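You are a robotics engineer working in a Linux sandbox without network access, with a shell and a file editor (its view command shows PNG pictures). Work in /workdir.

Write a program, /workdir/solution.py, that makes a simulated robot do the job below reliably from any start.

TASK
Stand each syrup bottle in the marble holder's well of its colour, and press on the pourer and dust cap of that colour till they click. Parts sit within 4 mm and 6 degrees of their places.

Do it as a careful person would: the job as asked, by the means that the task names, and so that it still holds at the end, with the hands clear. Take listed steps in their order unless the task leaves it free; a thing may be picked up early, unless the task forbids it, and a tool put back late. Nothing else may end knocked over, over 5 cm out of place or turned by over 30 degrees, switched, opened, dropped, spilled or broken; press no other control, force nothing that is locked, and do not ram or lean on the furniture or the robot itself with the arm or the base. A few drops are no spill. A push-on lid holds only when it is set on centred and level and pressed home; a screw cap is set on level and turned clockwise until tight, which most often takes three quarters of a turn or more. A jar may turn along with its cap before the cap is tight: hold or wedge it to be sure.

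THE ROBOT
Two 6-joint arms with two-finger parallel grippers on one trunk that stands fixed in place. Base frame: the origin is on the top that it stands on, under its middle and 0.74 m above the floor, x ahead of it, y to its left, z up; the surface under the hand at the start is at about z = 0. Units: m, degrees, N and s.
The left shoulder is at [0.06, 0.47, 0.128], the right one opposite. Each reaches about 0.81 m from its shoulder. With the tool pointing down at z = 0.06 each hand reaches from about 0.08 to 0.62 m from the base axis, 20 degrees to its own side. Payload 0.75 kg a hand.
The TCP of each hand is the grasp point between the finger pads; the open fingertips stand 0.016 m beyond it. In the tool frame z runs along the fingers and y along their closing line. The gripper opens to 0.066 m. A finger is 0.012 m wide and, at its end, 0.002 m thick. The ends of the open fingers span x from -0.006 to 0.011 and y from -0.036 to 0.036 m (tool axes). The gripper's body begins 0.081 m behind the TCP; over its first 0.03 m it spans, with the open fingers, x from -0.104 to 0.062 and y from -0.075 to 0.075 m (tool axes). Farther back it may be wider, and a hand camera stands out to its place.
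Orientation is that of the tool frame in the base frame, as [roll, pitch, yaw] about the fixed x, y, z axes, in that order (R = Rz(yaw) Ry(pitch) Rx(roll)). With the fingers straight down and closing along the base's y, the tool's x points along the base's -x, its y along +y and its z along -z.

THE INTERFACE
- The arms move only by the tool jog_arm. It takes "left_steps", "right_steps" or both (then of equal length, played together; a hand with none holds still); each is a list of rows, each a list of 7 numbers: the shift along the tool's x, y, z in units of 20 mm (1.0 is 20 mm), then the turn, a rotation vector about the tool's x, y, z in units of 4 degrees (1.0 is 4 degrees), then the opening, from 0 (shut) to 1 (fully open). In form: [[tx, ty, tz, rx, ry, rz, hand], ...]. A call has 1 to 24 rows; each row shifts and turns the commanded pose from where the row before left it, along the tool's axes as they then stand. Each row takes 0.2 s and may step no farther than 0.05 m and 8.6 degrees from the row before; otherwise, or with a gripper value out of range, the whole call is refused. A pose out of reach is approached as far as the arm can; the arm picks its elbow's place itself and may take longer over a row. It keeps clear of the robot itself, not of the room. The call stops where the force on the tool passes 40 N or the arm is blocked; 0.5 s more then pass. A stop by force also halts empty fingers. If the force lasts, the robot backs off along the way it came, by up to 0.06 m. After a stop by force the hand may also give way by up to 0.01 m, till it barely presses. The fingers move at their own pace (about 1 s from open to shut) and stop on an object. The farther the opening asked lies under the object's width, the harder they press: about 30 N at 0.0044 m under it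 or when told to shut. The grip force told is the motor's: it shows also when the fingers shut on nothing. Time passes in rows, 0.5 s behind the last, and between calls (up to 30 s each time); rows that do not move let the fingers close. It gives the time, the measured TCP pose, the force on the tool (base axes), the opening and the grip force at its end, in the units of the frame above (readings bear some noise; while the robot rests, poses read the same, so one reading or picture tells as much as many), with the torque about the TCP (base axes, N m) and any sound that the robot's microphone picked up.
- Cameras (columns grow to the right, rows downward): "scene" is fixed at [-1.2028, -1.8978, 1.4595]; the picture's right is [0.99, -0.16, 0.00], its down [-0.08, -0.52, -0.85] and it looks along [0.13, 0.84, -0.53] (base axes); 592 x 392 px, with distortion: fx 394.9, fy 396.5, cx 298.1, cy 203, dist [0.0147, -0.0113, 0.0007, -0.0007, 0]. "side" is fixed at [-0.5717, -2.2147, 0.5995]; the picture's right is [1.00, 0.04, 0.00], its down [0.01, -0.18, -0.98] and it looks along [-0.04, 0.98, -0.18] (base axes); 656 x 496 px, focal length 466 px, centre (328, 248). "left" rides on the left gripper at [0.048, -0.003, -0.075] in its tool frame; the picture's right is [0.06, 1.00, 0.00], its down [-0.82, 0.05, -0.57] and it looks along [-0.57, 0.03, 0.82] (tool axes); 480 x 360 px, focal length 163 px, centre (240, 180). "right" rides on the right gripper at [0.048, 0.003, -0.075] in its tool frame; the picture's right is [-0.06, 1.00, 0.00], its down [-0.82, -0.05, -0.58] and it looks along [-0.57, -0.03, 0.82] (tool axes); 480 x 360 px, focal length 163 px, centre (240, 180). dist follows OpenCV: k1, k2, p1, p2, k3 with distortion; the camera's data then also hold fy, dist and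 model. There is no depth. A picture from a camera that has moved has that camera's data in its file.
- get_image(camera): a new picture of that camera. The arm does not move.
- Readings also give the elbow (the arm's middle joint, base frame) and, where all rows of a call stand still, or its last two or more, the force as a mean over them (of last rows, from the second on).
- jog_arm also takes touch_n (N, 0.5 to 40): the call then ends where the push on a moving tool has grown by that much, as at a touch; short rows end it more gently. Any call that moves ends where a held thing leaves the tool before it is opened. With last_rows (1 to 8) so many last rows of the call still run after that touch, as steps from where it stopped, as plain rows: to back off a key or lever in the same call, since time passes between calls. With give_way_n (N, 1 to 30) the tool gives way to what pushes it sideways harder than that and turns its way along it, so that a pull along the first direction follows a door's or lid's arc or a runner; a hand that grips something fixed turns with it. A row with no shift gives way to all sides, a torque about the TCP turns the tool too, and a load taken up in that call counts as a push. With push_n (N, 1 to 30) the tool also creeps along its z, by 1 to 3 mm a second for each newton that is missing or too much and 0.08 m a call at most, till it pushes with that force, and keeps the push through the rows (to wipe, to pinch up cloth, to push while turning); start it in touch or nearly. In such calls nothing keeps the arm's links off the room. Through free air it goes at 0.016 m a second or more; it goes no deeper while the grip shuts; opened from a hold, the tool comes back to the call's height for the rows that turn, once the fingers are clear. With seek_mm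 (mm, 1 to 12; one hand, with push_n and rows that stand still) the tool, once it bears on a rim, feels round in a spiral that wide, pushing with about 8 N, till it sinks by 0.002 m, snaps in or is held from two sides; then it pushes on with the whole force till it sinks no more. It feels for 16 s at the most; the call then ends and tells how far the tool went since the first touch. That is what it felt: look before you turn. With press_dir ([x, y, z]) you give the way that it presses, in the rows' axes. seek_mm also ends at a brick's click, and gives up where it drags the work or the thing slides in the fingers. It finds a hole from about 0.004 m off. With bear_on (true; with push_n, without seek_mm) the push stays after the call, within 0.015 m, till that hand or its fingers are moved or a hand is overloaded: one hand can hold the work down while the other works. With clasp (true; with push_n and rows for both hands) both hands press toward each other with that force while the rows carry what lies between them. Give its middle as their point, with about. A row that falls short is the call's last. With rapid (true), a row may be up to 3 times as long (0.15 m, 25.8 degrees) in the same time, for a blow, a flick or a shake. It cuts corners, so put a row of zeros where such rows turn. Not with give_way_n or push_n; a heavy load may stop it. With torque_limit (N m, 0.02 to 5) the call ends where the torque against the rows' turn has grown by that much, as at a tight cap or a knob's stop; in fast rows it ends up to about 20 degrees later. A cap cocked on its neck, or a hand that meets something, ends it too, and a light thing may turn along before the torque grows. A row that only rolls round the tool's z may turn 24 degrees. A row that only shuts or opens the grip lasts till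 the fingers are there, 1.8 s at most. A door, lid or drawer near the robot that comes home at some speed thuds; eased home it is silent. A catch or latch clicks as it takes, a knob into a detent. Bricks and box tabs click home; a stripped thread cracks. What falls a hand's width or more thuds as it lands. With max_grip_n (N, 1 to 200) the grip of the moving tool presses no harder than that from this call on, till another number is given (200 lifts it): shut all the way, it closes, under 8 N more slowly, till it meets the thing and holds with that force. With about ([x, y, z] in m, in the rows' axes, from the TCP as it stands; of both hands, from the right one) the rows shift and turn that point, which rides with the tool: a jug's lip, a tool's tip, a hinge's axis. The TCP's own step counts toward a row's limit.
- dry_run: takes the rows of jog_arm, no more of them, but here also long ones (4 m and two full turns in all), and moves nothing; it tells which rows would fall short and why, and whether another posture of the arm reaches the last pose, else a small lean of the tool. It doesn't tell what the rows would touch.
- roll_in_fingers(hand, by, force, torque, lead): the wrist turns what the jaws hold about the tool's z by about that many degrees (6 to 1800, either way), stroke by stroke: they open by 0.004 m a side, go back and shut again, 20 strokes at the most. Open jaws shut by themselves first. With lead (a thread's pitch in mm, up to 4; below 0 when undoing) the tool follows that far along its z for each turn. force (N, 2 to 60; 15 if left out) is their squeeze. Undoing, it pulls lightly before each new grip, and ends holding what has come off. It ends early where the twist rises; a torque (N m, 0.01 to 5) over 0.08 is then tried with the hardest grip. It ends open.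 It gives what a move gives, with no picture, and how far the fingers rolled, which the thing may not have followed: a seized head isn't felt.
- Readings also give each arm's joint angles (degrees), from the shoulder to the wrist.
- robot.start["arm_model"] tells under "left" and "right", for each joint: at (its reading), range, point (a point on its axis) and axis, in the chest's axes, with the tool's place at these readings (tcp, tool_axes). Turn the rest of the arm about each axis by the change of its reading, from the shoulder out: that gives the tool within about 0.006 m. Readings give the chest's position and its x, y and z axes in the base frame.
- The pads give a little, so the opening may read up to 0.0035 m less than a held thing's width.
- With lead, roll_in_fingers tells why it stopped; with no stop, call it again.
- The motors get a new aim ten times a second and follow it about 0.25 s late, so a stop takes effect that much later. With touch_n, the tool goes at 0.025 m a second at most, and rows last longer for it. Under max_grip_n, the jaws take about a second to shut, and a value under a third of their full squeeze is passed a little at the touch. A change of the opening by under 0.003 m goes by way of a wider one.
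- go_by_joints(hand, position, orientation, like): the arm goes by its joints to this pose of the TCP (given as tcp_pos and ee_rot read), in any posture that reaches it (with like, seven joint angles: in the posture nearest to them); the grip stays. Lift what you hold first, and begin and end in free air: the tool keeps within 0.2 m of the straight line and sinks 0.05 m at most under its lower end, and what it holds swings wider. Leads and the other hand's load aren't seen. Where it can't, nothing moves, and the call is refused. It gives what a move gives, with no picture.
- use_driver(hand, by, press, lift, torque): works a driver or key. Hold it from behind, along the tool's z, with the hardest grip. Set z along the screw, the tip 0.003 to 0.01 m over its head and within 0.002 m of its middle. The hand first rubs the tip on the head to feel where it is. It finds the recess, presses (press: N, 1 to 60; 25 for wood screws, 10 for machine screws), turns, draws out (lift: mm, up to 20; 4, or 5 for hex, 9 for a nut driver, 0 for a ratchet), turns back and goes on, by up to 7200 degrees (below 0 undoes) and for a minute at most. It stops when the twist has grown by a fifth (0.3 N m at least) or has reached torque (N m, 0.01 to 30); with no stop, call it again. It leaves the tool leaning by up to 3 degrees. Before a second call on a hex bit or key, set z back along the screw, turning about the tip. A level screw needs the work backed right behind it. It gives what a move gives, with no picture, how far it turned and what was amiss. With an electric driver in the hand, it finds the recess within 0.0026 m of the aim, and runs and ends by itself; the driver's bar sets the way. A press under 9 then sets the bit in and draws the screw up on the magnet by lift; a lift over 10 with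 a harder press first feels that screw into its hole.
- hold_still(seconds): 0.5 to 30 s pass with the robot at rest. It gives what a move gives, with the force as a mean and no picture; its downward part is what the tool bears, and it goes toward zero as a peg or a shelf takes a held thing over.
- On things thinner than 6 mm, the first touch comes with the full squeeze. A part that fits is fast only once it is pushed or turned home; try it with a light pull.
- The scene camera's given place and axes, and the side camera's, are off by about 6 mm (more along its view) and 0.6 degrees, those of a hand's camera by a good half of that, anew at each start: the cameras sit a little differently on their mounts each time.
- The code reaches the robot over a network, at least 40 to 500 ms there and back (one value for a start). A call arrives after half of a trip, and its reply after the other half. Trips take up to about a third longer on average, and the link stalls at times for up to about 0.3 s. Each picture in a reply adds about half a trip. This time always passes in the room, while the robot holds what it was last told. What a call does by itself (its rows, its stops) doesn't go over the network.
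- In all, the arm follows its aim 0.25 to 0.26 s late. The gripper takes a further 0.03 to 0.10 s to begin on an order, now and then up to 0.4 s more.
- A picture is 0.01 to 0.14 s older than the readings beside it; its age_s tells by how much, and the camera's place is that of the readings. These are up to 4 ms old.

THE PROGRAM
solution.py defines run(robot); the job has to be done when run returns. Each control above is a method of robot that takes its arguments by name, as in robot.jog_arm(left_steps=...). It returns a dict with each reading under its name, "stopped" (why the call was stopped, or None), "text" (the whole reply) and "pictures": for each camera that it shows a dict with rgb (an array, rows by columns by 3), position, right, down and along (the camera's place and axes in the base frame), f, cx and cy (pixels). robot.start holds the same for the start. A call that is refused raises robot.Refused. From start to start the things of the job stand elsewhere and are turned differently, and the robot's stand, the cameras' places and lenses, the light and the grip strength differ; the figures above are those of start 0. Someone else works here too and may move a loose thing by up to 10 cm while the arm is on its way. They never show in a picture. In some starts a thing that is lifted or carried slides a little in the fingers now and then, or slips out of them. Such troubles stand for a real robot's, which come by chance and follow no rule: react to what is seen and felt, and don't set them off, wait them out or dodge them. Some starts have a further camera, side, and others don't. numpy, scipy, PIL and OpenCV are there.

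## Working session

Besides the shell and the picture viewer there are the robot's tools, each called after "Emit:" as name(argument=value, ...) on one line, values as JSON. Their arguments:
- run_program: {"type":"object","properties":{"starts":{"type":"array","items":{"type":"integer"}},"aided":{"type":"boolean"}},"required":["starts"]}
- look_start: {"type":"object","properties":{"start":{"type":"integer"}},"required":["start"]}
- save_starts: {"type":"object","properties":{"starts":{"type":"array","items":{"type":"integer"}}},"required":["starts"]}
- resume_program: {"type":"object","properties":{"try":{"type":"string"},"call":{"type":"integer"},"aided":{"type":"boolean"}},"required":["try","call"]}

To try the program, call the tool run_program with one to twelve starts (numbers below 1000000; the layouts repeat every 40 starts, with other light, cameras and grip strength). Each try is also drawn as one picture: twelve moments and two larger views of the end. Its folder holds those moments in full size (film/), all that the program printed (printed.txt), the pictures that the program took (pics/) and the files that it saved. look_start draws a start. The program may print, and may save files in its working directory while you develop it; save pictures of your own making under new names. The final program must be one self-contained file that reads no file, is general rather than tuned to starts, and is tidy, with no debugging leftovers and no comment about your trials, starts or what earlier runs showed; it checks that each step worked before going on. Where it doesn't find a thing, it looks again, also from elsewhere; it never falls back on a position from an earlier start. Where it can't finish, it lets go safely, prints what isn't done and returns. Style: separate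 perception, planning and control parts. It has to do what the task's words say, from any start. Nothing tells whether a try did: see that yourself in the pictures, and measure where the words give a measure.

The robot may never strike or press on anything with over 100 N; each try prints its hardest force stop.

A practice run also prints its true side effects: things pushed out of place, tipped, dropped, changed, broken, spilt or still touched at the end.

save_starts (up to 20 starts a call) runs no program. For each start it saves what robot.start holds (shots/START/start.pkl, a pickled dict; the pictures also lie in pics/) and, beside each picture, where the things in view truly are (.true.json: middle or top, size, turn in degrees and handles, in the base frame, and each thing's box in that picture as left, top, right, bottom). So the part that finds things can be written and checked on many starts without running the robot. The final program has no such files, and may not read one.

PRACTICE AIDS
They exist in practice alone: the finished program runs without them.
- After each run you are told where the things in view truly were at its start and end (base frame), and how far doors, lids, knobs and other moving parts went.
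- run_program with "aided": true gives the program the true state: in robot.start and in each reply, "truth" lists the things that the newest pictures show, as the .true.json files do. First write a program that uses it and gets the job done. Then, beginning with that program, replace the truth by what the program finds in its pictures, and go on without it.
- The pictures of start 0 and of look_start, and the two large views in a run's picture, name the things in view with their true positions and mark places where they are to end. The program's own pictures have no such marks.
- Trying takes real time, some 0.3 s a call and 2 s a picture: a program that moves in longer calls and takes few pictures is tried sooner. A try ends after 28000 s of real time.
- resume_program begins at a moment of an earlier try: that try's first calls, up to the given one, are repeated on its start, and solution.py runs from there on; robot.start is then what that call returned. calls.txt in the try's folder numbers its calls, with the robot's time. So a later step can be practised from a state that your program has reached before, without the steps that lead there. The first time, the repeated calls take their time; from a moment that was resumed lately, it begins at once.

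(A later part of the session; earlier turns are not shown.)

View /workdir/dev/v.png

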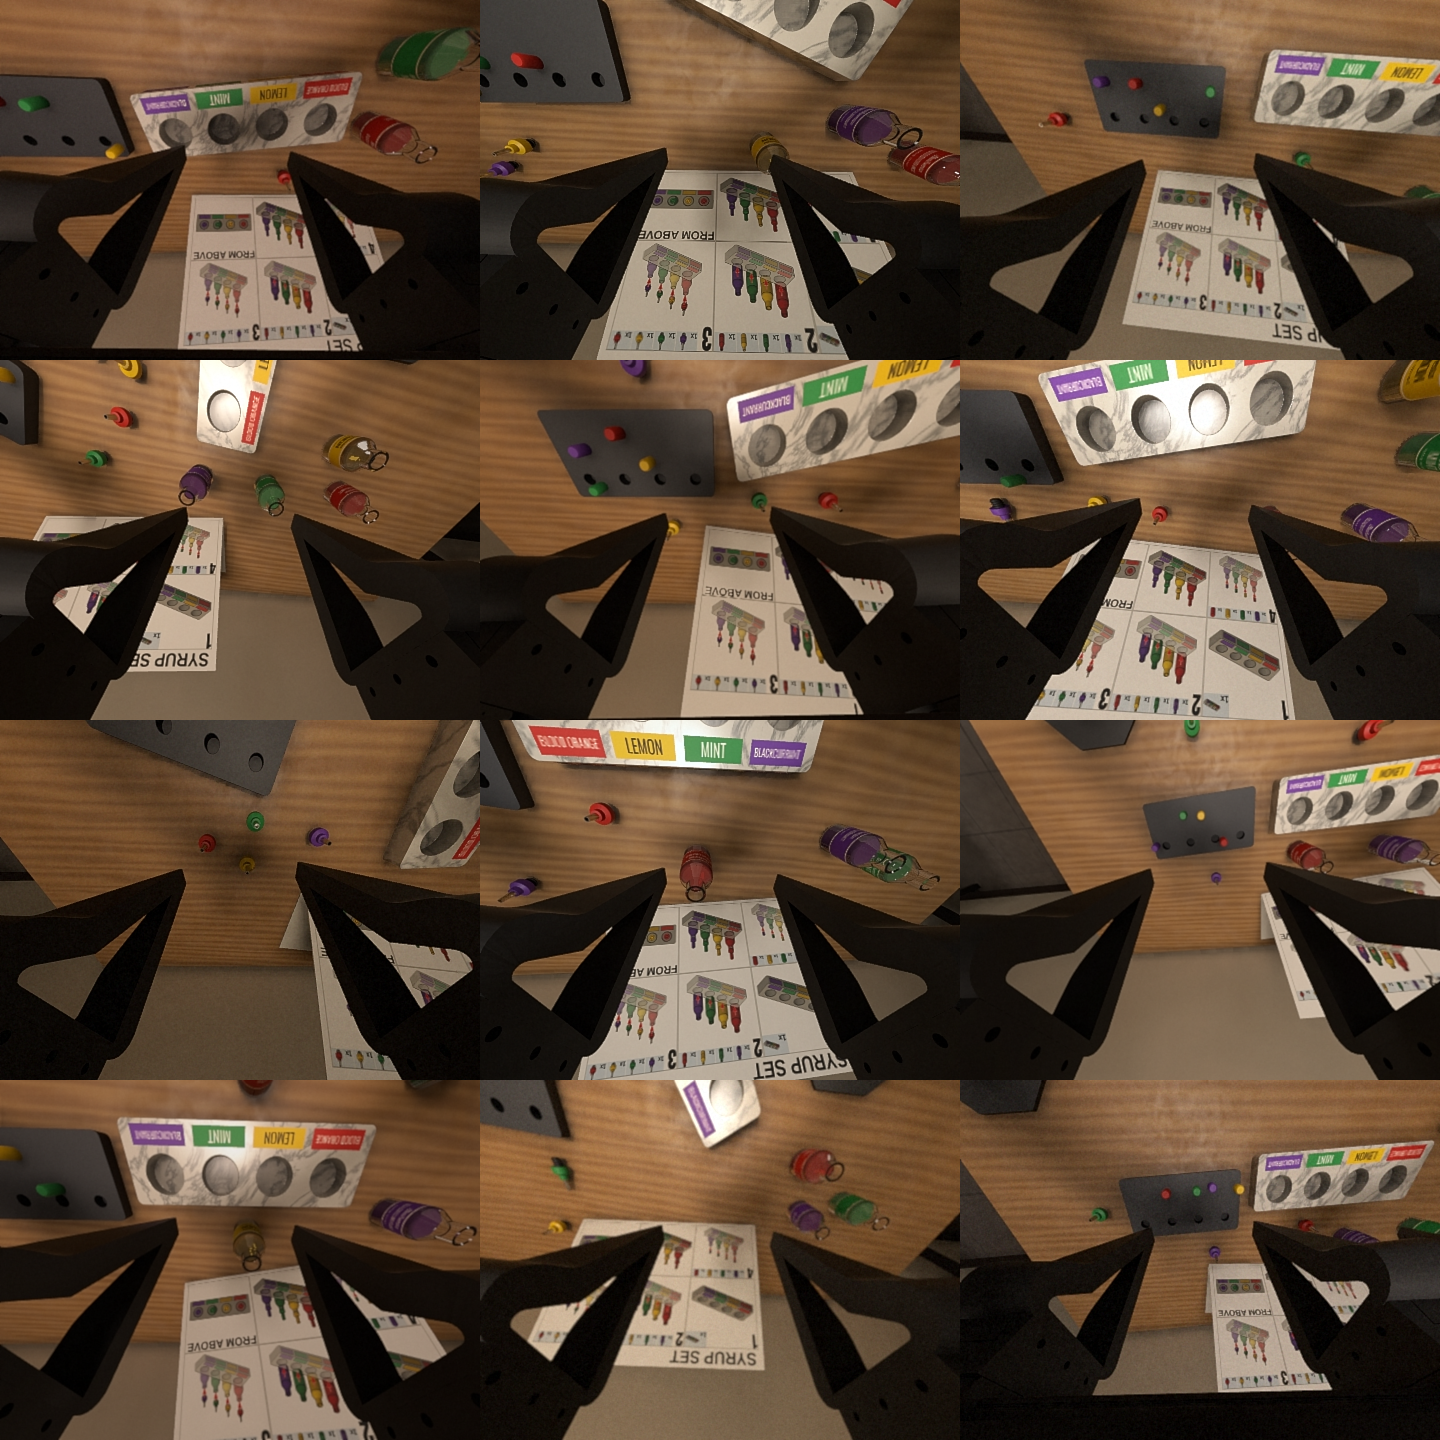

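Emit:
run_program(starts=[0], aided=true)

```text
start 0: the program crashed; ended at 26 s after 31 calls; force stops 0; side effects: none; picture: runs/004_start0/film.png
truly, at the start (base frame, m): marble bottle holder middle [0.299, 0.029, 0.021], turned -91.0 degrees; blood orange syrup bottle middle [0.426, 0.234, 0.063], turned -146.0 degrees; lemon syrup bottle middle [0.413, 0.145, 0.063], turned 68.0 degrees; mint syrup bottle middle [0.426, 0.404, 0.063], turned 124.0 degrees; blackcurrant syrup bottle middle [0.248, 0.28, 0.063], turned 36.0 degrees; red pourer middle [0.183, -0.377, 0.031], turned 19.0 degrees; red dust cap middle [0.288, -0.294, 0.04], turned 90.0 degrees; yellow pourer middle [0.285, -0.465, 0.031], turned 133.0 degrees; yellow dust cap middle [0.343, -0.327, 0.04], turned 35.0 degrees; green pourer middle [0.148, 0.029, 0.031], turned -144.0 degrees; green dust cap middle [0.332, -0.243, 0.04], turned -87.0 degrees; purple pourer middle [0.202, 0.036, 0.031], turned 22.0 degrees; purple dust cap middle [0.323, -0.187, 0.04], turned 11.0 degrees; pourer stand middle [0.318, -0.265, 0.013], turned -90.0 degrees; syrup leaflet middle [0.592, 0.041, 0.133], turned -89.0 degrees
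truly, at the end (base frame, m): marble bottle holder middle [0.299, 0.029, 0.021], turned -91.0 degrees; blood orange syrup bottle middle [0.426, 0.234, 0.063], turned -146.0 degrees; lemon syrup bottle middle [0.413, 0.145, 0.063], turned 68.0 degrees; mint syrup bottle middle [0.426, 0.404, 0.063], turned 124.0 degrees; blackcurrant syrup bottle middle [0.248, 0.28, 0.063], turned 36.0 degrees; red pourer middle [0.183, -0.377, 0.031], turned 19.0 degrees; red dust cap middle [0.288, -0.294, 0.04], turned 90.0 degrees; yellow pourer middle [0.285, -0.465, 0.031], turned 133.0 degrees; yellow dust cap middle [0.343, -0.327, 0.04], turned 35.0 degrees; green pourer middle [0.148, 0.029, 0.031], turned -144.0 degrees; green dust cap middle [0.332, -0.243, 0.04], turned -87.0 degrees; purple pourer middle [0.202, 0.036, 0.031], turned 22.0 degrees; purple dust cap middle [0.323, -0.187, 0.04], turned 11.0 degrees; pourer stand middle [0.318, -0.265, 0.013], turned -90.0 degrees; syrup leaflet middle [0.592, 0.041, 0.133], turned -89.0 degrees
9, 1.3, 0.1] 0.0661 None []
x1 8.7 [0.3132, 0.1618, 0.3039] [179.2, -0.7, 179.8] [2.4, -1.2, 1.5] 0.0661 None []
x1 9.6 [0.313, 0.1615, 0.3038] [179.2, -0.7, 179.8] [2.8, -2.3, 2.9] 0.0661 None []
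x1 10.4 [0.3124, 0.1608, 0.303] [179.1, -0.7, 179.8] [3.4, -3.0, 3.6] 0.0661 None []
x-1 11.2 [0.3123, 0.1608, 0.3029] [179.1, -0.7, 179.8] [1.9, -3.1, 2.3] 0.0661 None []
x-1 12.1 [0.3123, 0.1608, 0.3029] [179.1, -0.7, 179.8] [-0.1, -0.1, 0.9] 0.0661 None []
x-1 12.9 [0.3122, 0.1608, 0.303] [179.1, -0.7, 179.8] [-0.4, 1.6, -0.4] 0.0661 None []
x-1 13.7 [0.3122, 0.1608, 0.3031] [179.1, -0.7, 179.8] [-1.9, 1.6, -1.8] 0.0661 None []
x-1 14.6 [0.3121, 0.1609, 0.3032] [179.1, -0.8, 179.8] [-4.1, 3.9, -3.7] 0.0661 None []
x-1 15.4 [0.3123, 0.1611, 0.3035] [179.1, -0.8, 179.8] [-4.6, 4.7, -4.9] 0.0661 None []
z1 16.2 [0.3125, 0.1611, 0.3037] [179.2, -0.7, 179.8] [-3.6, 2.4, -2.4] 0.0661 None []
z1 17.1 [0.3132, 0.1603, 0.3037] [179.4, -0.5, 179.8] [-0.8, -0.3, 0.9] 0.0661 None []
z1 17.9 [0.3139, 0.1598, 0.3037] [179.6, -0.4, 179.8] [0.7, -1.9, 3.7] 0.0661 None []
z1 18.7 [0.3139, 0.1598, 0.3035] [179.6, -0.4, 179.8] [1.4, -1.3, 2.2] 0.0661 None []
z1 19.6 [0.3139, 0.1596, 0.3008] [179.5, -0.5, 179.8] [0.7, -2.7, 2.9] 0.0661 None []
z1 20.4 [0.3141, 0.1594, 0.3004] [179.5, -0.5, 179.8] [1.5, -2.4, 3.2] 0.0661 None []
z-1 21.2 [0.3144, 0.1596, 0.3001] [179.5, -0.5, 179.8] [-1.7, -0.8, 0.1] 0.0661 None []
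z-1 22.1 [0.314, 0.1601, 0.3001] [179.3, -0.6, 179.8] [-1.4, 1.5, -0.9] 0.0661 None []
z-1 23.0 [0.3138, 0.1605, 0.3003] [179.2, -0.7, 179.8] [-1.8, 1.6, -2.2] 0.0661 None []
z-1 23.8 [0.3137, 0.1607, 0.3004] [179.1, -0.8, 179.8] [-3.1, 2.8, -3.0] 0.0661 None []
z-1 24.7 [0.3132, 0.1611, 0.3011] [179.1, -0.8, 179.8] [-4.3, 4.3, -3.4] 0.0661 None []
z-1 25.5 [0.313, 0.1614, 0.303] [179.1, -0.8, 179.8] [-4.1, 5.4, -5.7] 0.0661 None []
Traceback (most recent call last):
  File "solution.py", line 21, in run
    r=robot.get_image(camera='left'); show(r,'img'); print(r['text']); print(list(r))
                                      ~~~~^^^^^^^^^
  File "solution.py", line 6, in show
    print(tag, r['t'], r['left_tcp_pos'], r['left_ee_rot'], r['left_wrist_force'], r['left_grip_width'], r['stopped'], list(r.get('pictures',{})))
               ~^^^^^
KeyError: 't'
```

```bash
cd /workdir; ls runs/004_start0 runs/004_start0/*/ | head -40; head -40 runs/004_start0/printed.txt | cut -c1-400; head -5 runs/004_start0/calls.txt | cut -c1-300
```

```text
runs/004_start0:
calls.txt
film
film.png
pics
printed.txt
solution.py

runs/004_start0/film/:
00_0s.png
01_0s.png
02_5s.png
03_5s.png
04_10s.png
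05_10s.png
06_15s.png
07_15s.png
08_21s.png
09_21s.png
10_26s.png
11_26s.png

runs/004_start0/pics/:
000_left.json
000_left.png
000_right.json
000_right.png
000_scene.json
000_scene.png
000_side.json
000_side.png
035_left.json
035_left.png
['Refused', 'start'] /workdir/runs/004_start0 3.13.15 (main, Aug  5 2026, 12:25:43) [GCC 15.3.0]
start 0.0 [0.3139, 0.162, 0.2231] [179.0, -0.8, 179.8] [0.8, 0.1, -0.6] 0.0661 None ['scene', 'right', 'left', 'side']
zero 0.8 [0.314, 0.1619, 0.2231] [179.0, -0.8, 179.8] [-0.5, 0.3, 0.1] 0.0661 None []
t: 0.8
left_tcp_pos: [0.314, 0.1619, 0.2231]
left_ee_rot: [179.0, -0.8, 179.8]
left_wrist_force: [-0.5, 0.3, 0.1]
left_mean force: [-0.18, 0.09, -0.11]
left_moment: [0.08, 0.0, 0.0]
left_grip_width: 0.0661
left_finger_force: 0.2
left_joint angles: [50.5, 8.6, 0.0, 80.0, 0.0, 92.7, 50.2]
left_elbow: [0.1261, 0.39, 0.416]
right_tcp_pos: [0.3117, -0.1673, 0.2743]
right_ee_rot: [-179.2, -0.7, -179.7]
right_wrist_force: [-1.1, -2.2, -2.1]
right_mean force: [-1.59, -1.86, -1.75]
right_moment: [0.02, -0.06, -0.03]
right_grip_width: 0.0661
right_finger_force: 0.0
right_joint angles: [50.2, 8.5, 0.0, 70.3, 0.1, 102.3, 49.9]
right_elbow: [0.126, -0.3909, 0.416]
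left joints allow a turn about the tool's z of: [220.0, -120.0]
chest position: [0.0, -0.0001, 0.1281]
chest axes: [[1.0, 0.0, 0.0], [0.0, 1.0, 0.0], [0.0, 0.0, 1.0]]
['stopped', 'text', 't', 'left_tcp_pos', 'left_ee_rot', 'left_wrist_force', 'left_mean force', 'left_moment', 'left_grip_width', 'left_finger_force', 'left_joint angles', 'left_elbow', 'right_tcp_pos', 'right_ee_rot', 'right_wrist_force', 'right_mean force', 'right_moment', 'right_grip_width', 'right_finger_force', 'right_joint angles', 'right_elbow', "left joints allow a turn about the tool's z o
zero 1.6 [0.314, 0.1619, 0.2231] [179.0, -0.8, 179.8] [0.3, -0.6, -0.5] 0.0661 None []
zero 2.5 [0.314, 0.1619, 0.2231] [179.0, -0.8, 179.8] [0.2, 0.5, -0.3] 0.0661 None []
zero 3.3 [0.314, 0.1618, 0.2231] [179.1, -0.8, 179.8] [-0.1, 0.0, 0.1] 0.0661 None []
up40 4.3 [0.3127, 0.163, 0.2632] [179.2, -0.7, 179.7] [-3.7, 4.5, -2.4] 0.0661 None []
up40 5.4 [0.3129, 0.162, 0.3036] [179.2, -0.7, 179.6] [-3.0, 4.6, -3.5] 0.0661 None []
x1 6.2 [0.313, 0.1619, 0.3037] [179.1, -0.7, 179.6] [-3.9, 5.2, -4.0] 0.0661 None []
x1 7.0 [0.313, 0.162, 0.304] [179.1, -0.8, 179.6] [-3.2, 3.4, -3.1] 0.0661 None []
x1 7.9 [0.3131, 0.1619, 0.304] [179.1, -0.7, 179.7] [-0.9, 1.3, 0.1] 0.0661 None []
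x1 8.7 [0.3132, 0.1618, 0.3039] [179.2, -0.7, 179.8] [2.4, -1.2, 1.5] 0.0661 None []
x1 9.6 [0.313, 0.1615, 0.3038] [179.2, -0.7, 179.8] [2.8, -2.3, 2.9] 0.0661 None []
x1 10.4 [0.3124, 0.1608, 0.303] [179.1, -0.7, 179.8] [3.4, -3.0, 3.6] 0.0661 None []
x-1 11.2 [0.3123, 0.1608, 0.3029] [179.1, -0.7, 179.8] [1.9, -3.1, 2.3] 0.0661 None []
x-1 12.1 [0.3123, 0.1608, 0.3029] [179.1, -0.7, 179.8] [-0.1, -0.1, 0.9] 0.0661 None []
x-1 12.9 [0.3122, 0.1608, 0.303] [179.1, -0.7, 179.8] [-0.4, 1.6, -0.4] 0.0661 None []
1 0.8 s jog_arm
2 1.6 s jog_arm
3 2.5 s jog_arm
4 3.3 s jog_arm
5 4.3 s jog_arm
```

```bash
cd /workdir; cat > dev/explib.py <<'E'
import numpy as np, pickle, time, os, sys
from scipy.spatial.transform import Rotation as Rot
def pose_of(r,h):
    return np.array(r[h+'_tcp_pos'],float), Rot.from_euler('xyz',r[h+'_ee_rot'],degrees=True).as_matrix()
DOWN=np.diag([-1.,1,-1])
def Rz(a): return Rot.from_euler('z',a,degrees=True).as_matrix()
def Ry(a): return Rot.from_euler('y',a,degrees=True).as_matrix()
def Rx(a): return Rot.from_euler('x',a,degrees=True).as_matrix()
class Ex:
    def __init__(s,robot):
        s.robot=robot; s.log=[]; s.last=robot.start
        s.cmd={h:pose_of(robot.start,h) for h in('left','right')}
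        s.grip={'left':1,'right':1}
        s.truth=robot.start.get('truth')
        s.rec('start',robot.start)
    def rec(s,tag,r,**kw):
        d=dict(r); d['tag']=tag; d['cmd']=dict(s.cmd); d.update(kw); s.log.append(d)
        if 't' in r: s.last=r
    def save(s):
        pickle.dump(s.log,open('log.pkl','wb'))
    def rows(s,h,p,R,step=0.04,ang=8,g=None):
        p0,R0=s.cmd[h]; p=np.array(p,float)
        rv=Rot.from_matrix(R0.T@R).as_rotvec()
        n=max(1,int(np.ceil(max(np.linalg.norm(p-p0)/step,np.degrees(np.linalg.norm(rv))/ang))))
        out=[]
        for i in range(n):
            Ri=R0@Rot.from_rotvec(rv*i/n).as_matrix()
            out.append([*(Ri.T@(p-p0)/n/0.02),*(np.degrees(rv)/n/4),s.grip[h] if g is None else g])
        s.cmd[h]=(p,R)
        return [[float(x) for x in r] for r in out]
    def go(s,h,p,R,step=0.04,ang=8,tag='go',**kw):
        rows=s.rows(h,p,R,step,ang)
        for i in range(0,len(rows),24):
            r=s.robot.jog_arm(**{h+'_steps':rows[i:i+24]},**kw)
        s.rec(tag,r,hand=h)
        if r['stopped']: print('stopped',tag,r['stopped'])
        return r
    def hand(s,h,g,**kw):
        s.grip[h]=g
        r=s.robot.jog_arm(**{h+'_steps':[[0,0,0,0,0,0,g]]},**kw); s.rec('grip',r,hand=h); return r
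    def pic(s,h,tag='pic'):
        r=s.robot.get_image(camera=h); s.rec(tag,r,hand=h,state={k:v for k,v in s.last.items() if k not in('pictures','text','truth')}); return r
E
cat > dev/e1.py <<'E'
def run(robot):
    x=Ex(robot)
    try:
        def look(h,p,R,tag):
            x.go(h,p,R); x.pic(h,tag)
        x.go('right',[0.3,-0.4,0.25],DOWN)
        L='left'
        look(L,[0.30,0.03,0.20],DOWN,'holder')
        look(L,[0.31,0.03,0.12],DOWN@Ry(20),'holder')
        look(L,[0.31,0.03,0.11],DOWN@Ry(30),'holder')
        x.go(L,[0.30,0.03,0.22],DOWN)
        for p,yaw,pit in [([0.25,0.1,0.25],40,0),([0.3,0.15,0.25],-40,0),([0.25,0.2,0.22],-90,0),([0.2,0.05,0.2],0,0),([0.33,0.03,0.2],80,0),([0.3,0.1,0.3],0,0),([0.2,0.25,0.28],-60,0),([0.15,0.1,0.22],-20,0)]:
            look(L,p,Rz(yaw)@DOWN@Ry(pit),'holder')
        look(L,[0.248,0.28,0.2],DOWN,'bottle')
        look(L,[0.248,0.28,0.155],DOWN,'bottle')
        look(L,[0.20,0.28,0.155],DOWN,'bottle')
        x.go(L,[0.3,0.3,0.3],DOWN)
        R='right'
        x.go(R,[0.285,-0.465,0.2],DOWN)
        look(R,[0.285,-0.465,0.09],DOWN,'pourer')
        look(R,[0.285,-0.465,0.05],DOWN,'pourer')
        look(R,[0.285,-0.465,0.03],DOWN,'pourer')
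        x.go(R,[0.285,-0.465,0.1],DOWN)
        look(R,[0.288,-0.294,0.1],DOWN,'cap')
        look(R,[0.288,-0.294,0.06],DOWN,'cap')
        x.go(R,[0.288,-0.294,0.2],DOWN)
        for p,yaw,pit in [([0.3,-0.05,0.2],0,0),([0.25,-0.1,0.25],40,0),([0.3,-0.15,0.22],90,0),([0.25,-0.02,0.2],-40,0),([0.2,0.0,0.15],0,0),([0.15,-0.2,0.2],60,0)]:
            look(R,p,Rz(yaw)@DOWN@Ry(pit),'holder')
        x.go(L,[0.3,0.15,0.3],Rz(-90)@DOWN@Ry(-30))
        x.go(R,[0.3,-0.1,0.22],Rz(0)@DOWN)
        x.pic(L,'other')
        x.go(R,[0.3,-0.1,0.22],Rz(90)@DOWN)
        x.pic(L,'other')
        x.hand(R,0.0); x.pic(R,'shut'); x.pic(L,'other')
        x.hand(R,0.5); x.pic(R,'half')
        r=robot.dry_run(left_steps=[[0,-20,0,0,0,0,1]]); print(r['text']); print(list(r))
    finally: x.save()
E
cat dev/explib.py dev/e1.py > solution.py
```

```text
(no output)
```

Emit:
run_program(starts=[0], aided=true)

```text
start 0: the program ran to its end; ended at 74 s after 67 calls; force stops 0; side effects: none; picture: runs/005_start0/film.png
truly, at the start (base frame, m): marble bottle holder middle [0.299, 0.029, 0.021], turned -91.0 degrees; blood orange syrup bottle middle [0.426, 0.234, 0.063], turned -146.0 degrees; lemon syrup bottle middle [0.413, 0.145, 0.063], turned 68.0 degrees; mint syrup bottle middle [0.426, 0.404, 0.063], turned 124.0 degrees; blackcurrant syrup bottle middle [0.248, 0.28, 0.063], turned 36.0 degrees; red pourer middle [0.183, -0.377, 0.031], turned 19.0 degrees; red dust cap middle [0.288, -0.294, 0.04], turned 90.0 degrees; yellow pourer middle [0.285, -0.465, 0.031], turned 133.0 degrees; yellow dust cap middle [0.343, -0.327, 0.04], turned 35.0 degrees; green pourer middle [0.148, 0.029, 0.031], turned -144.0 degrees; green dust cap middle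 [0.332, -0.243, 0.04], turned -87.0 degrees; purple pourer middle [0.202, 0.036, 0.031], turned 22.0 degrees; purple dust cap middle [0.323, -0.187, 0.04], turned 11.0 degrees; pourer stand middle [0.318, -0.265, 0.013], turned -90.0 degrees; syrup leaflet middle [0.592, 0.041, 0.133], turned -89.0 degrees
truly, at the end (base frame, m): marble bottle holder middle [0.299, 0.029, 0.021], turned -91.0 degrees; blood orange syrup bottle middle [0.426, 0.234, 0.063], turned -146.0 degrees; lemon syrup bottle middle [0.413, 0.145, 0.063], turned 68.0 degrees; mint syrup bottle middle [0.426, 0.404, 0.063], turned 124.0 degrees; blackcurrant syrup bottle middle [0.248, 0.28, 0.063], turned 36.0 degrees; red pourer middle [0.183, -0.377, 0.031], turned 19.0 degrees; red dust cap middle [0.288, -0.294, 0.04], turned 90.0 degrees; yellow pourer middle [0.285, -0.465, 0.031], turned 133.0 degrees; yellow dust cap middle [0.343, -0.327, 0.04], turned 35.0 degrees; green pourer middle [0.148, 0.029, 0.031], turned -144.0 degrees; green dust cap middle [0.332, -0.243, 0.04], turned -87.0 degrees; purple pourer middle [0.202, 0.036, 0.031], turned 22.0 degrees; purple dust cap middle [0.323, -0.187, 0.04], turned 11.0 degrees; pourer stand middle [0.318, -0.265, 0.013], turned -90.0 degrees; syrup leaflet middle [0.592, 0.041, 0.133], turned -89.0 degrees
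every row is in reach
['stopped', 'text', 'every row is in reach', 'truth', 'pictures']
```

```bash
cd /workdir; cat > dev/util.py <<'E'
import pickle,numpy as np,cv2,glob
def load(run):
    return pickle.load(open(glob.glob(f'/workdir/runs/{run}*/log.pkl')[0],'rb'))
def pics(L): return [d for d in L if d.get('pictures') and d['tag']!='start']
def img(d): return cv2.cvtColor(list(d['pictures'].values())[0]['rgb'],cv2.COLOR_RGB2BGR)
def sheet(ims,cols,path='/workdir/dev/v.png',scale=1):
    ims=[cv2.resize(i,None,fx=scale,fy=scale,interpolation=cv2.INTER_CUBIC if scale>1 else cv2.INTER_AREA) if scale!=1 else i for i in ims]
    h=max(i.shape[0] for i in ims);w=max(i.shape[1] for i in ims)
    ims=[cv2.copyMakeBorder(i,0,h-i.shape[0],0,w-i.shape[1],0) for i in ims]
    while len(ims)%cols: ims.append(np.zeros_like(ims[0]))
    cv2.imwrite(path,np.vstack([np.hstack(ims[i:i+cols]) for i in range(0,len(ims),cols)]))
E
cd dev; python3 -c "
from util import *
L=load('005');P=pics(L)
print(len(P),[p['tag'] for p in P]); print(P[0]['text'], list(P[0]))
np.set_printoptions(precision=1,suppress=True)
for d in L:
    if d['tag']=='go':
        h=d['hand'];print(h,(np.array(d[h+'_tcp_pos'])-d['cmd'][h][0])*1000,d[h+'_ee_rot'],d[h+'_wrist_force'])
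sheet([img(P[i]) for i in (0,1,2,11,12,13,14,15,16,17,18,25,26,27,28)],3)
"
```

```text
30 ['holder', 'holder', 'holder', 'holder', 'holder', 'holder', 'holder', 'holder', 'holder', 'holder', 'holder', 'bottle', 'bottle', 'bottle', 'pourer', 'pourer', 'pourer', 'cap', 'cap', 'holder', 'holder', 'holder', 'holder', 'holder', 'holder', 'other', 'other', 'shut', 'other', 'half']
taken ['stopped', 'text', 'taken', 'truth', 'pictures', 'tag', 'cmd', 'hand', 'state']
right [ 0.6 -0.7 -0.1] [179.5, -0.3, 179.6] [3.9, 0.9, 1.9]
left [-0.2  2.4 -0.2] [179.8, -0.1, 179.7] [-4.1, 7.5, -3.2]
left [-0.3  0.6  0.4] [179.5, -19.3, -179.6] [-5.6, 7.9, -1.9]
left [-0.3 -0.8  0.8] [179.5, -29.5, -179.8] [-7.1, 7.8, -2.9]
left [ -0.3  -1.3 -13.1] [178.5, -1.1, 179.7] [0.5, 0.1, -2.3]
left [ 3.4 -1.4 -3.6] [179.4, 0.4, -140.2] [3.5, -6.7, 2.4]
left [ 0.6 -3.7 -2.7] [-180.0, -0.4, 140.3] [4.2, -6.8, 1.2]
left [ 2.8 -0.7 -0.5] [180.0, -0.3, 90.7] [2.8, -3.3, 2.3]
left [ 0.4  1.9 -0.8] [179.9, 0.4, 179.8] [-1.8, 6.3, -2.7]
left [-2.7  0.4  0.8] [-179.8, 0.1, -100.6] [-4.5, 8.4, -3.5]
left [-1. -4. -9.] [178.9, -0.7, -179.9] [1.5, -2.7, -0.4]
left [1.3 0.2 0. ] [179.9, 0.4, 120.8] [2.5, -4.2, 2.7]
left [ 0.6  4.4 -1.1] [179.5, 0.3, 159.5] [-1.8, 4.6, -1.8]
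left [-0.3 -0.8  0.6] [-179.7, 0.2, 179.9] [3.5, -2.0, 1.2]
left [-1.   0.5  4.7] [-179.3, 0.7, -180.0] [0.0, -0.7, 2.2]
left [ 3.1 -0.3  0.5] [-179.5, 0.4, 179.9] [2.5, -2.4, 1.0]
left [-3.4  2.1 -2. ] [-179.7, 0.0, -179.9] [-3.6, 1.4, -3.4]
right [ 0.1  0.8 -1.2] [179.1, -0.4, 179.7] [3.5, 0.0, 1.2]
right [0.7 0.6 1.6] [179.1, 0.3, 179.6] [0.7, -0.9, 2.3]
right [1.2 1.7 1.3] [179.1, 0.3, 179.6] [0.4, -0.2, 2.1]
right [1.  2.  0.8] [179.1, 0.3, 179.5] [1.5, -1.3, 2.0]
right [-3.8  2.5 -6.6] [179.0, -0.8, 179.8] [-0.2, -0.4, -2.0]
right [-3.  -2.4 -0.6] [179.7, -0.4, 179.8] [-2.6, -2.8, -1.1]
right [2.2 0.9 4.4] [179.3, 0.3, 179.6] [1.0, 0.0, 1.8]
right [-1.7 -0.8 -6.6] [-180.0, -0.8, -180.0] [0.1, -0.2, -3.0]
right [ 0.2 -1.   0.8] [-179.9, 0.1, -179.9] [-3.3, -5.6, -3.2]
right [ 4.8  2.7 -4.3] [-179.6, -0.4, -140.9] [4.1, 6.3, 2.3]
right [ 0.   3.  -3.5] [-180.0, -0.4, -90.5] [2.5, 4.1, 1.5]
right [ 3.4 -1.9 -0.5] [-180.0, 0.4, 140.0] [-2.6, -7.2, -3.3]
right [3.4 0.5 3.1] [179.7, 0.7, 179.2] [1.1, 0.7, 1.5]
right [-0.4  3.  -1.1] [-179.4, 0.3, -120.3] [0.4, 3.8, 1.0]
left [-0.9  3.9 -1.1] [-179.7, 29.7, 90.5] [-3.1, 2.9, -2.7]
right [-2.6 -1.2  0.7] [-179.7, 0.2, -179.3] [-3.2, -4.6, -2.9]
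right [-1.3  0.2 -0.1] [-179.8, -0.1, -90.4] [-0.7, -1.2, -1.3]
```

View /workdir/dev/v.png

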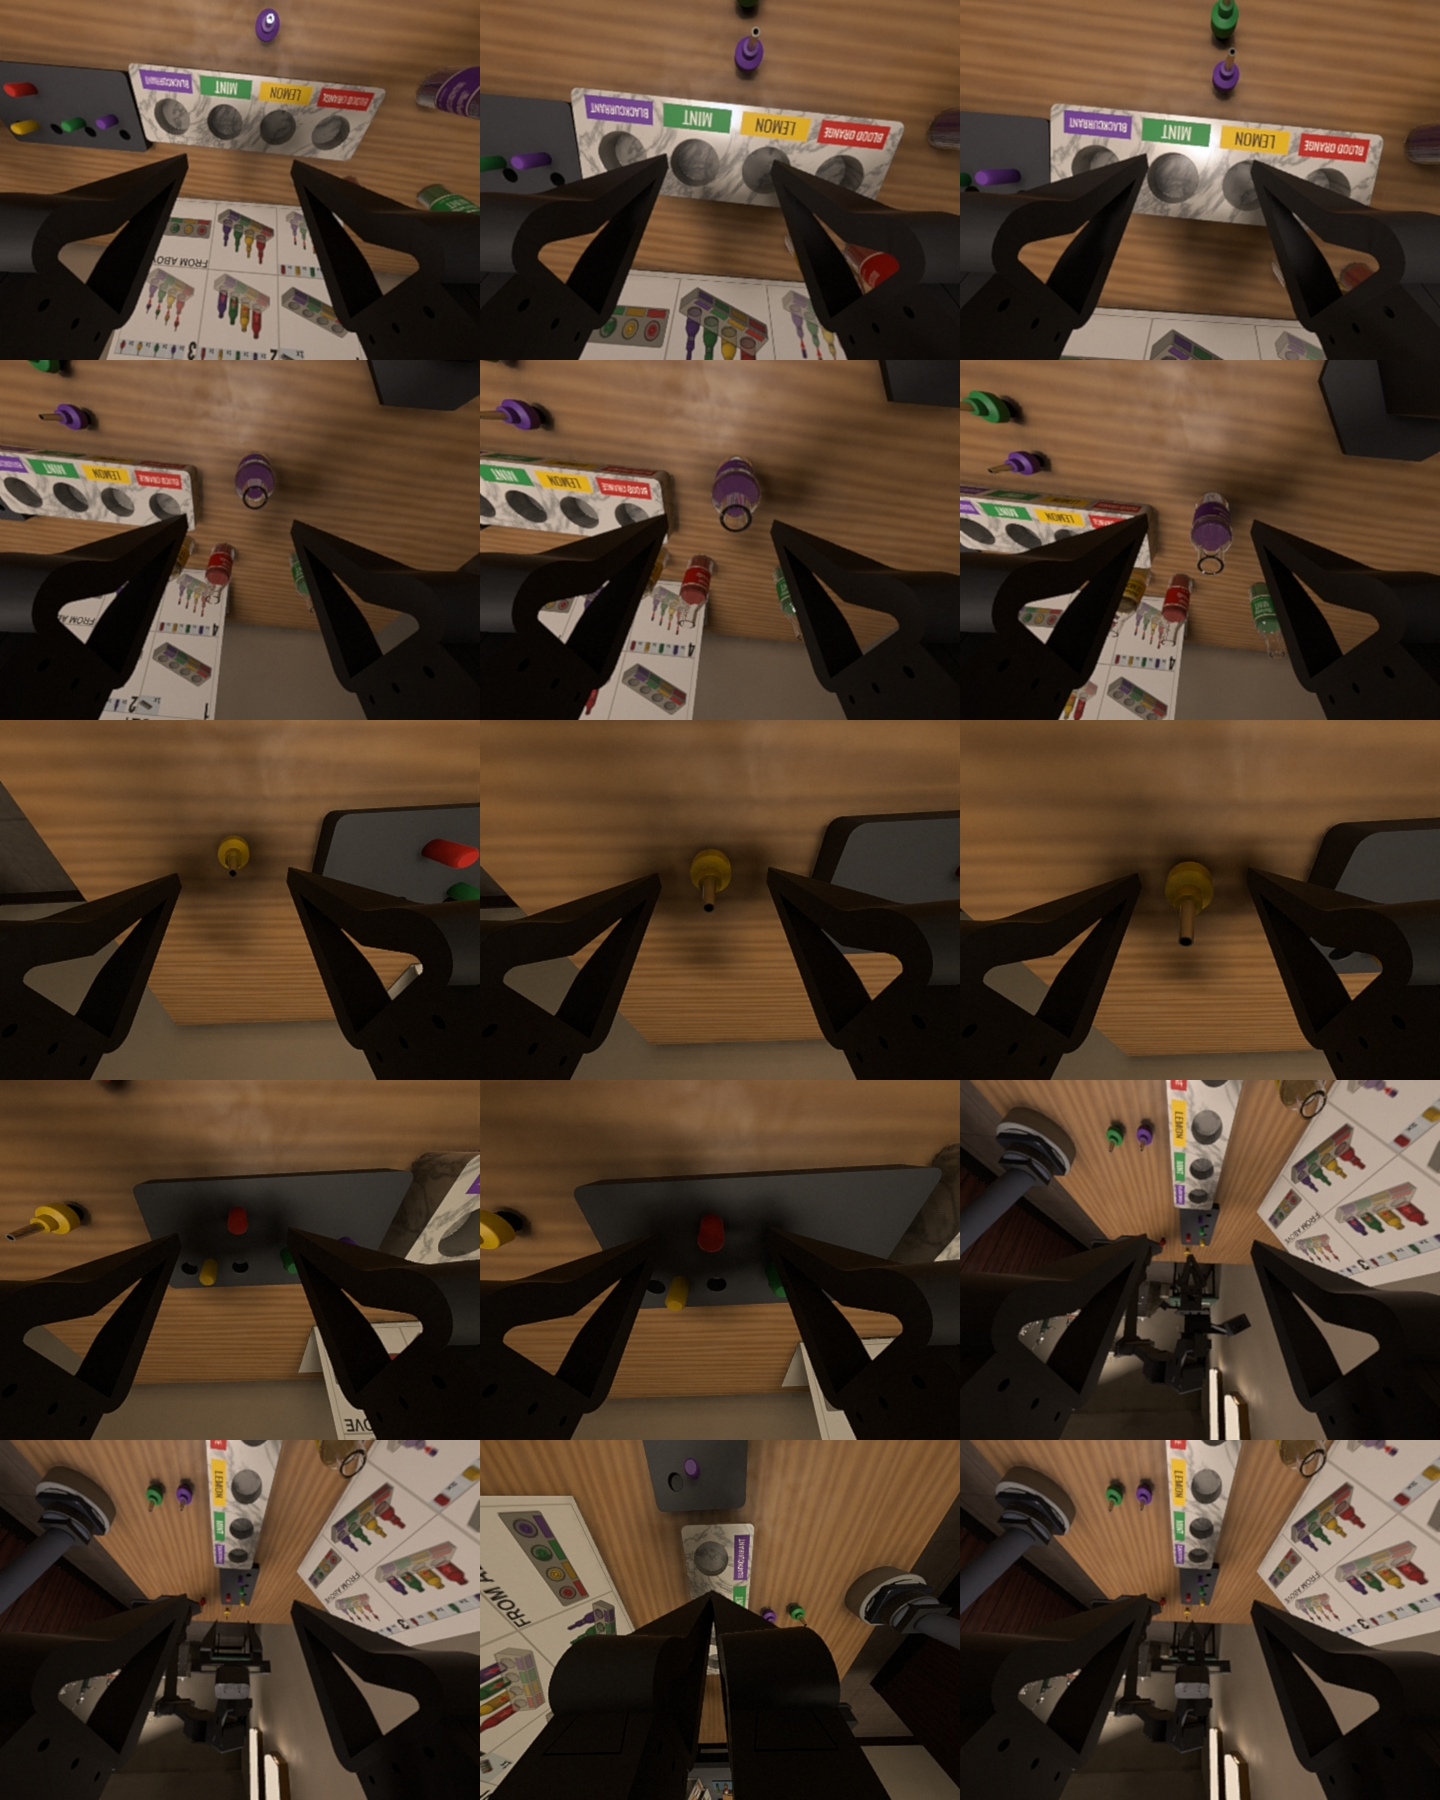

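```bash
cd /workdir/dev; python3 -c "
from util import *
L=load('005');P=pics(L)
def crop(i,x,y,w=120,h=120,s=4,g=1.5): 
    return cv2.resize(np.clip(img(P[i])[y:y+h,x:x+w]*g,0,255).astype(np.uint8),None,fx=s,fy=s,interpolation=cv2.INTER_CUBIC)
sheet([crop(17,0,80),crop(16,170,120),crop(12,195,75),crop(13,195,115),crop(2,205,0),crop(17,150,105,g=2.5),crop(14,360,80),crop(12,0,0),crop(1,0,110)],3)
"
```

```text
(no output)
```

View /workdir/dev/v.png

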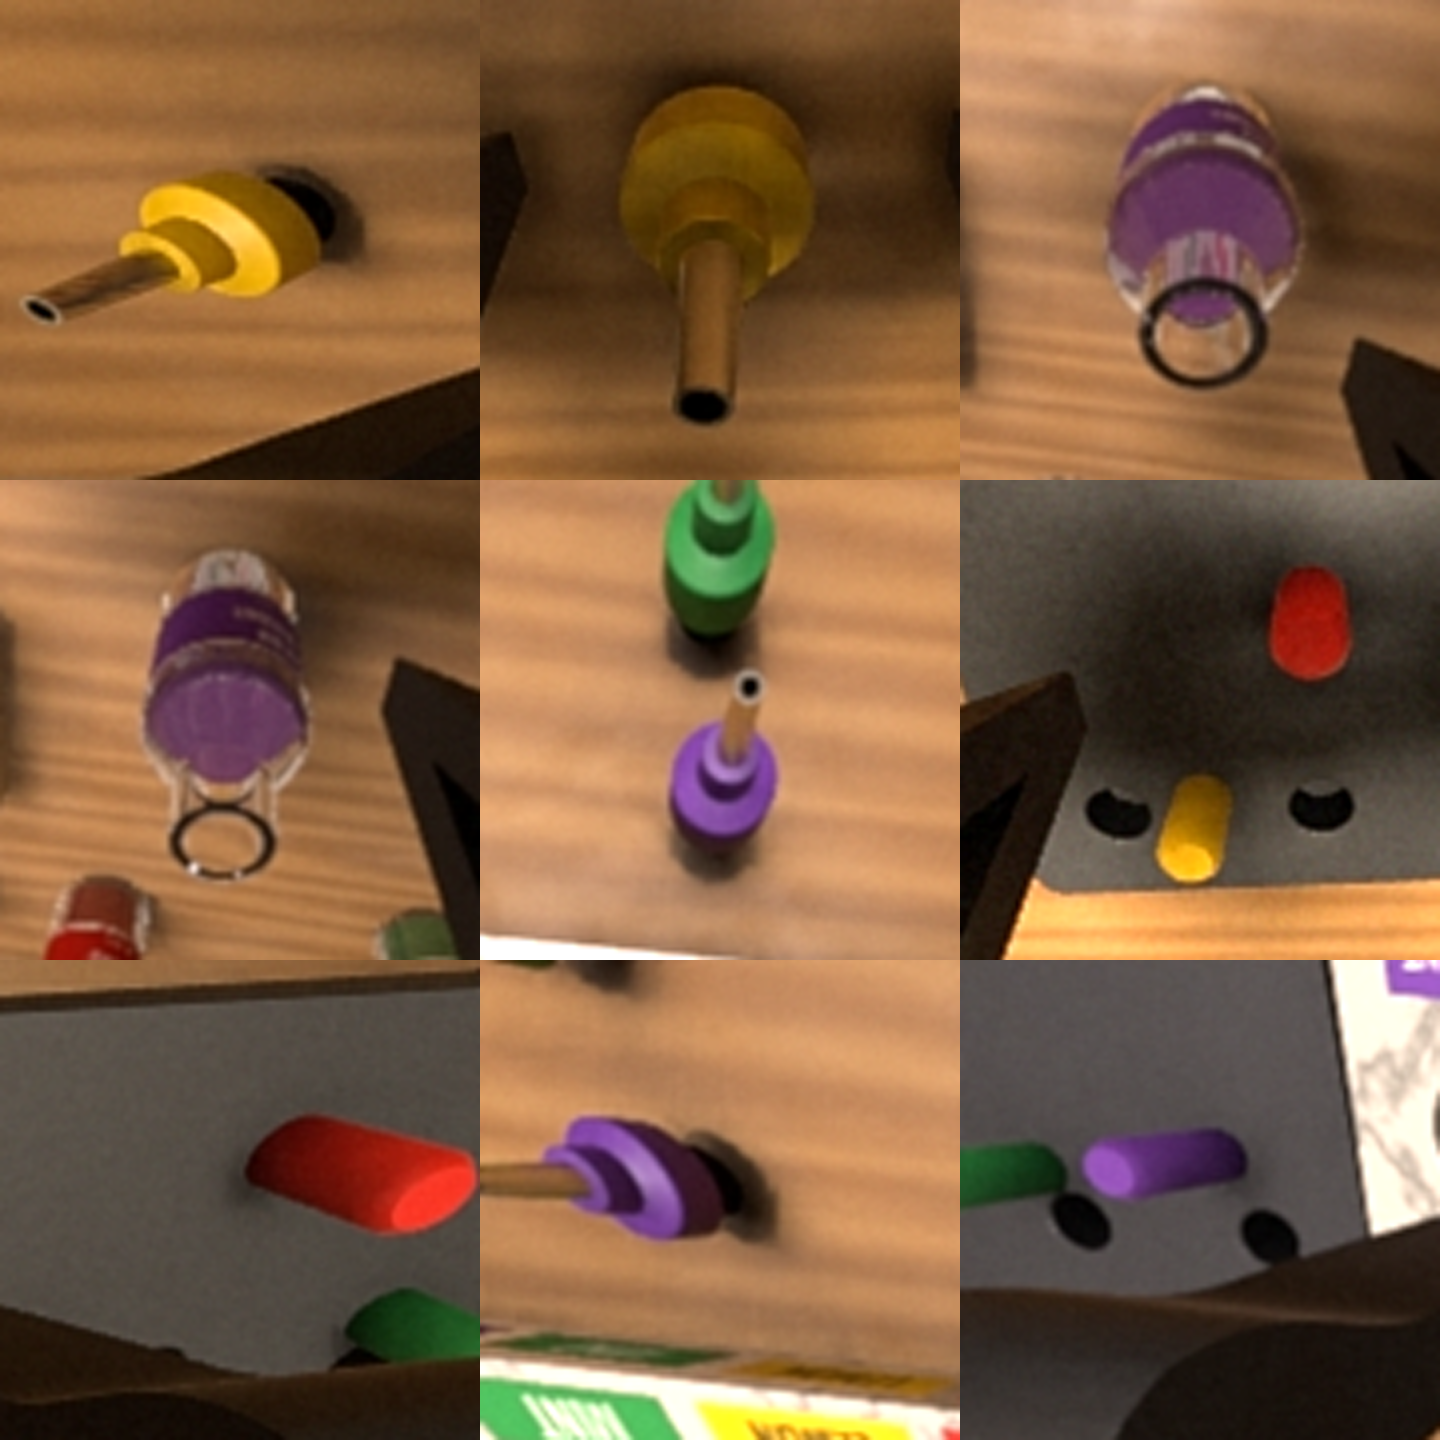

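View /workdir/runs/005_start0/film.png

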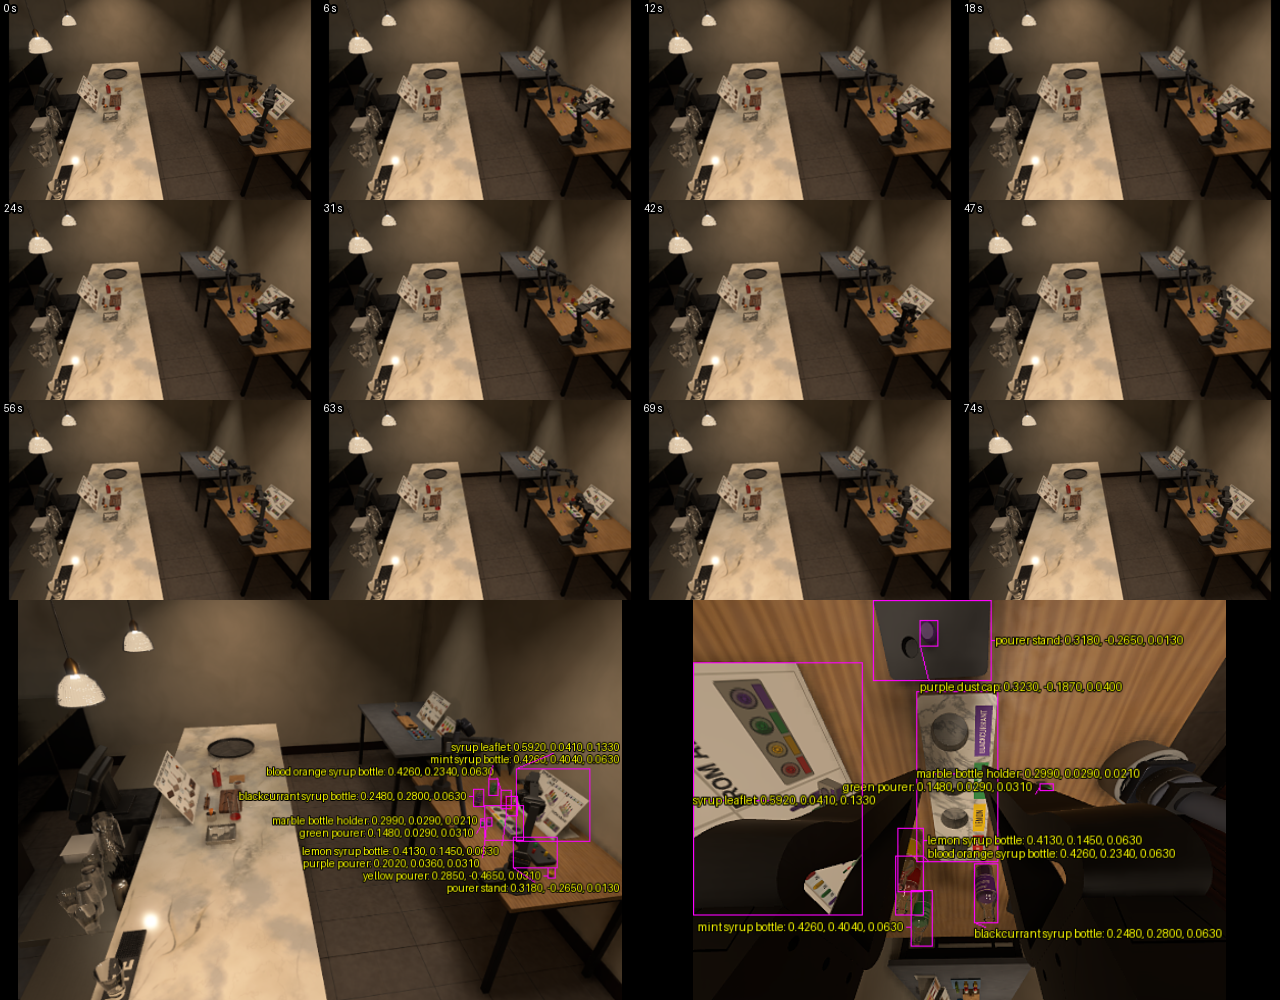

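```bash
cd /workdir/dev; cat >> util.py <<'E'
from scipy.spatial.transform import Rotation as Rot
np.set_printoptions(precision=2,suppress=True,linewidth=160)
def camof(d):
    c=list(d['pictures'].values())[0]
    U,_,V=np.linalg.svd(np.array([c['right'],c['down'],c['along']]).T)
    return np.array(c['position']),U@V,c['f']
def proj(cam,X):
    p,R,f=cam; Y=(np.asarray(X)-p)@R
    return np.stack([Y[...,0]/Y[...,2]*f+239.5,Y[...,1]/Y[...,2]*f+179.5],-1)
E
python3 -c "
from util import *
L=load('005');P=pics(L)
out=[]
a=np.radians(-91);u=np.array([np.cos(a),np.sin(a),0]);v=np.array([-np.sin(a),np.cos(a),0]);c=np.array([.299,.029,.042])
U,V=np.meshgrid(np.arange(-.2,.2,.0005),np.arange(.08,-.08,-.0005))
X=c+U[...,None]*u+V[...,None]*v
for i in (0,1,3,4,6,7,19,20,21,22):
    m=proj(camof(P[i]),X).astype(np.float32)
    im=cv2.remap(img(P[i]),m[...,0],m[...,1],cv2.INTER_CUBIC)
    cv2.rectangle(im,(80,60),(720,260),(255,0,0),1);out.append(im)
sheet(out,2)
"
```

```text
(no output)
```

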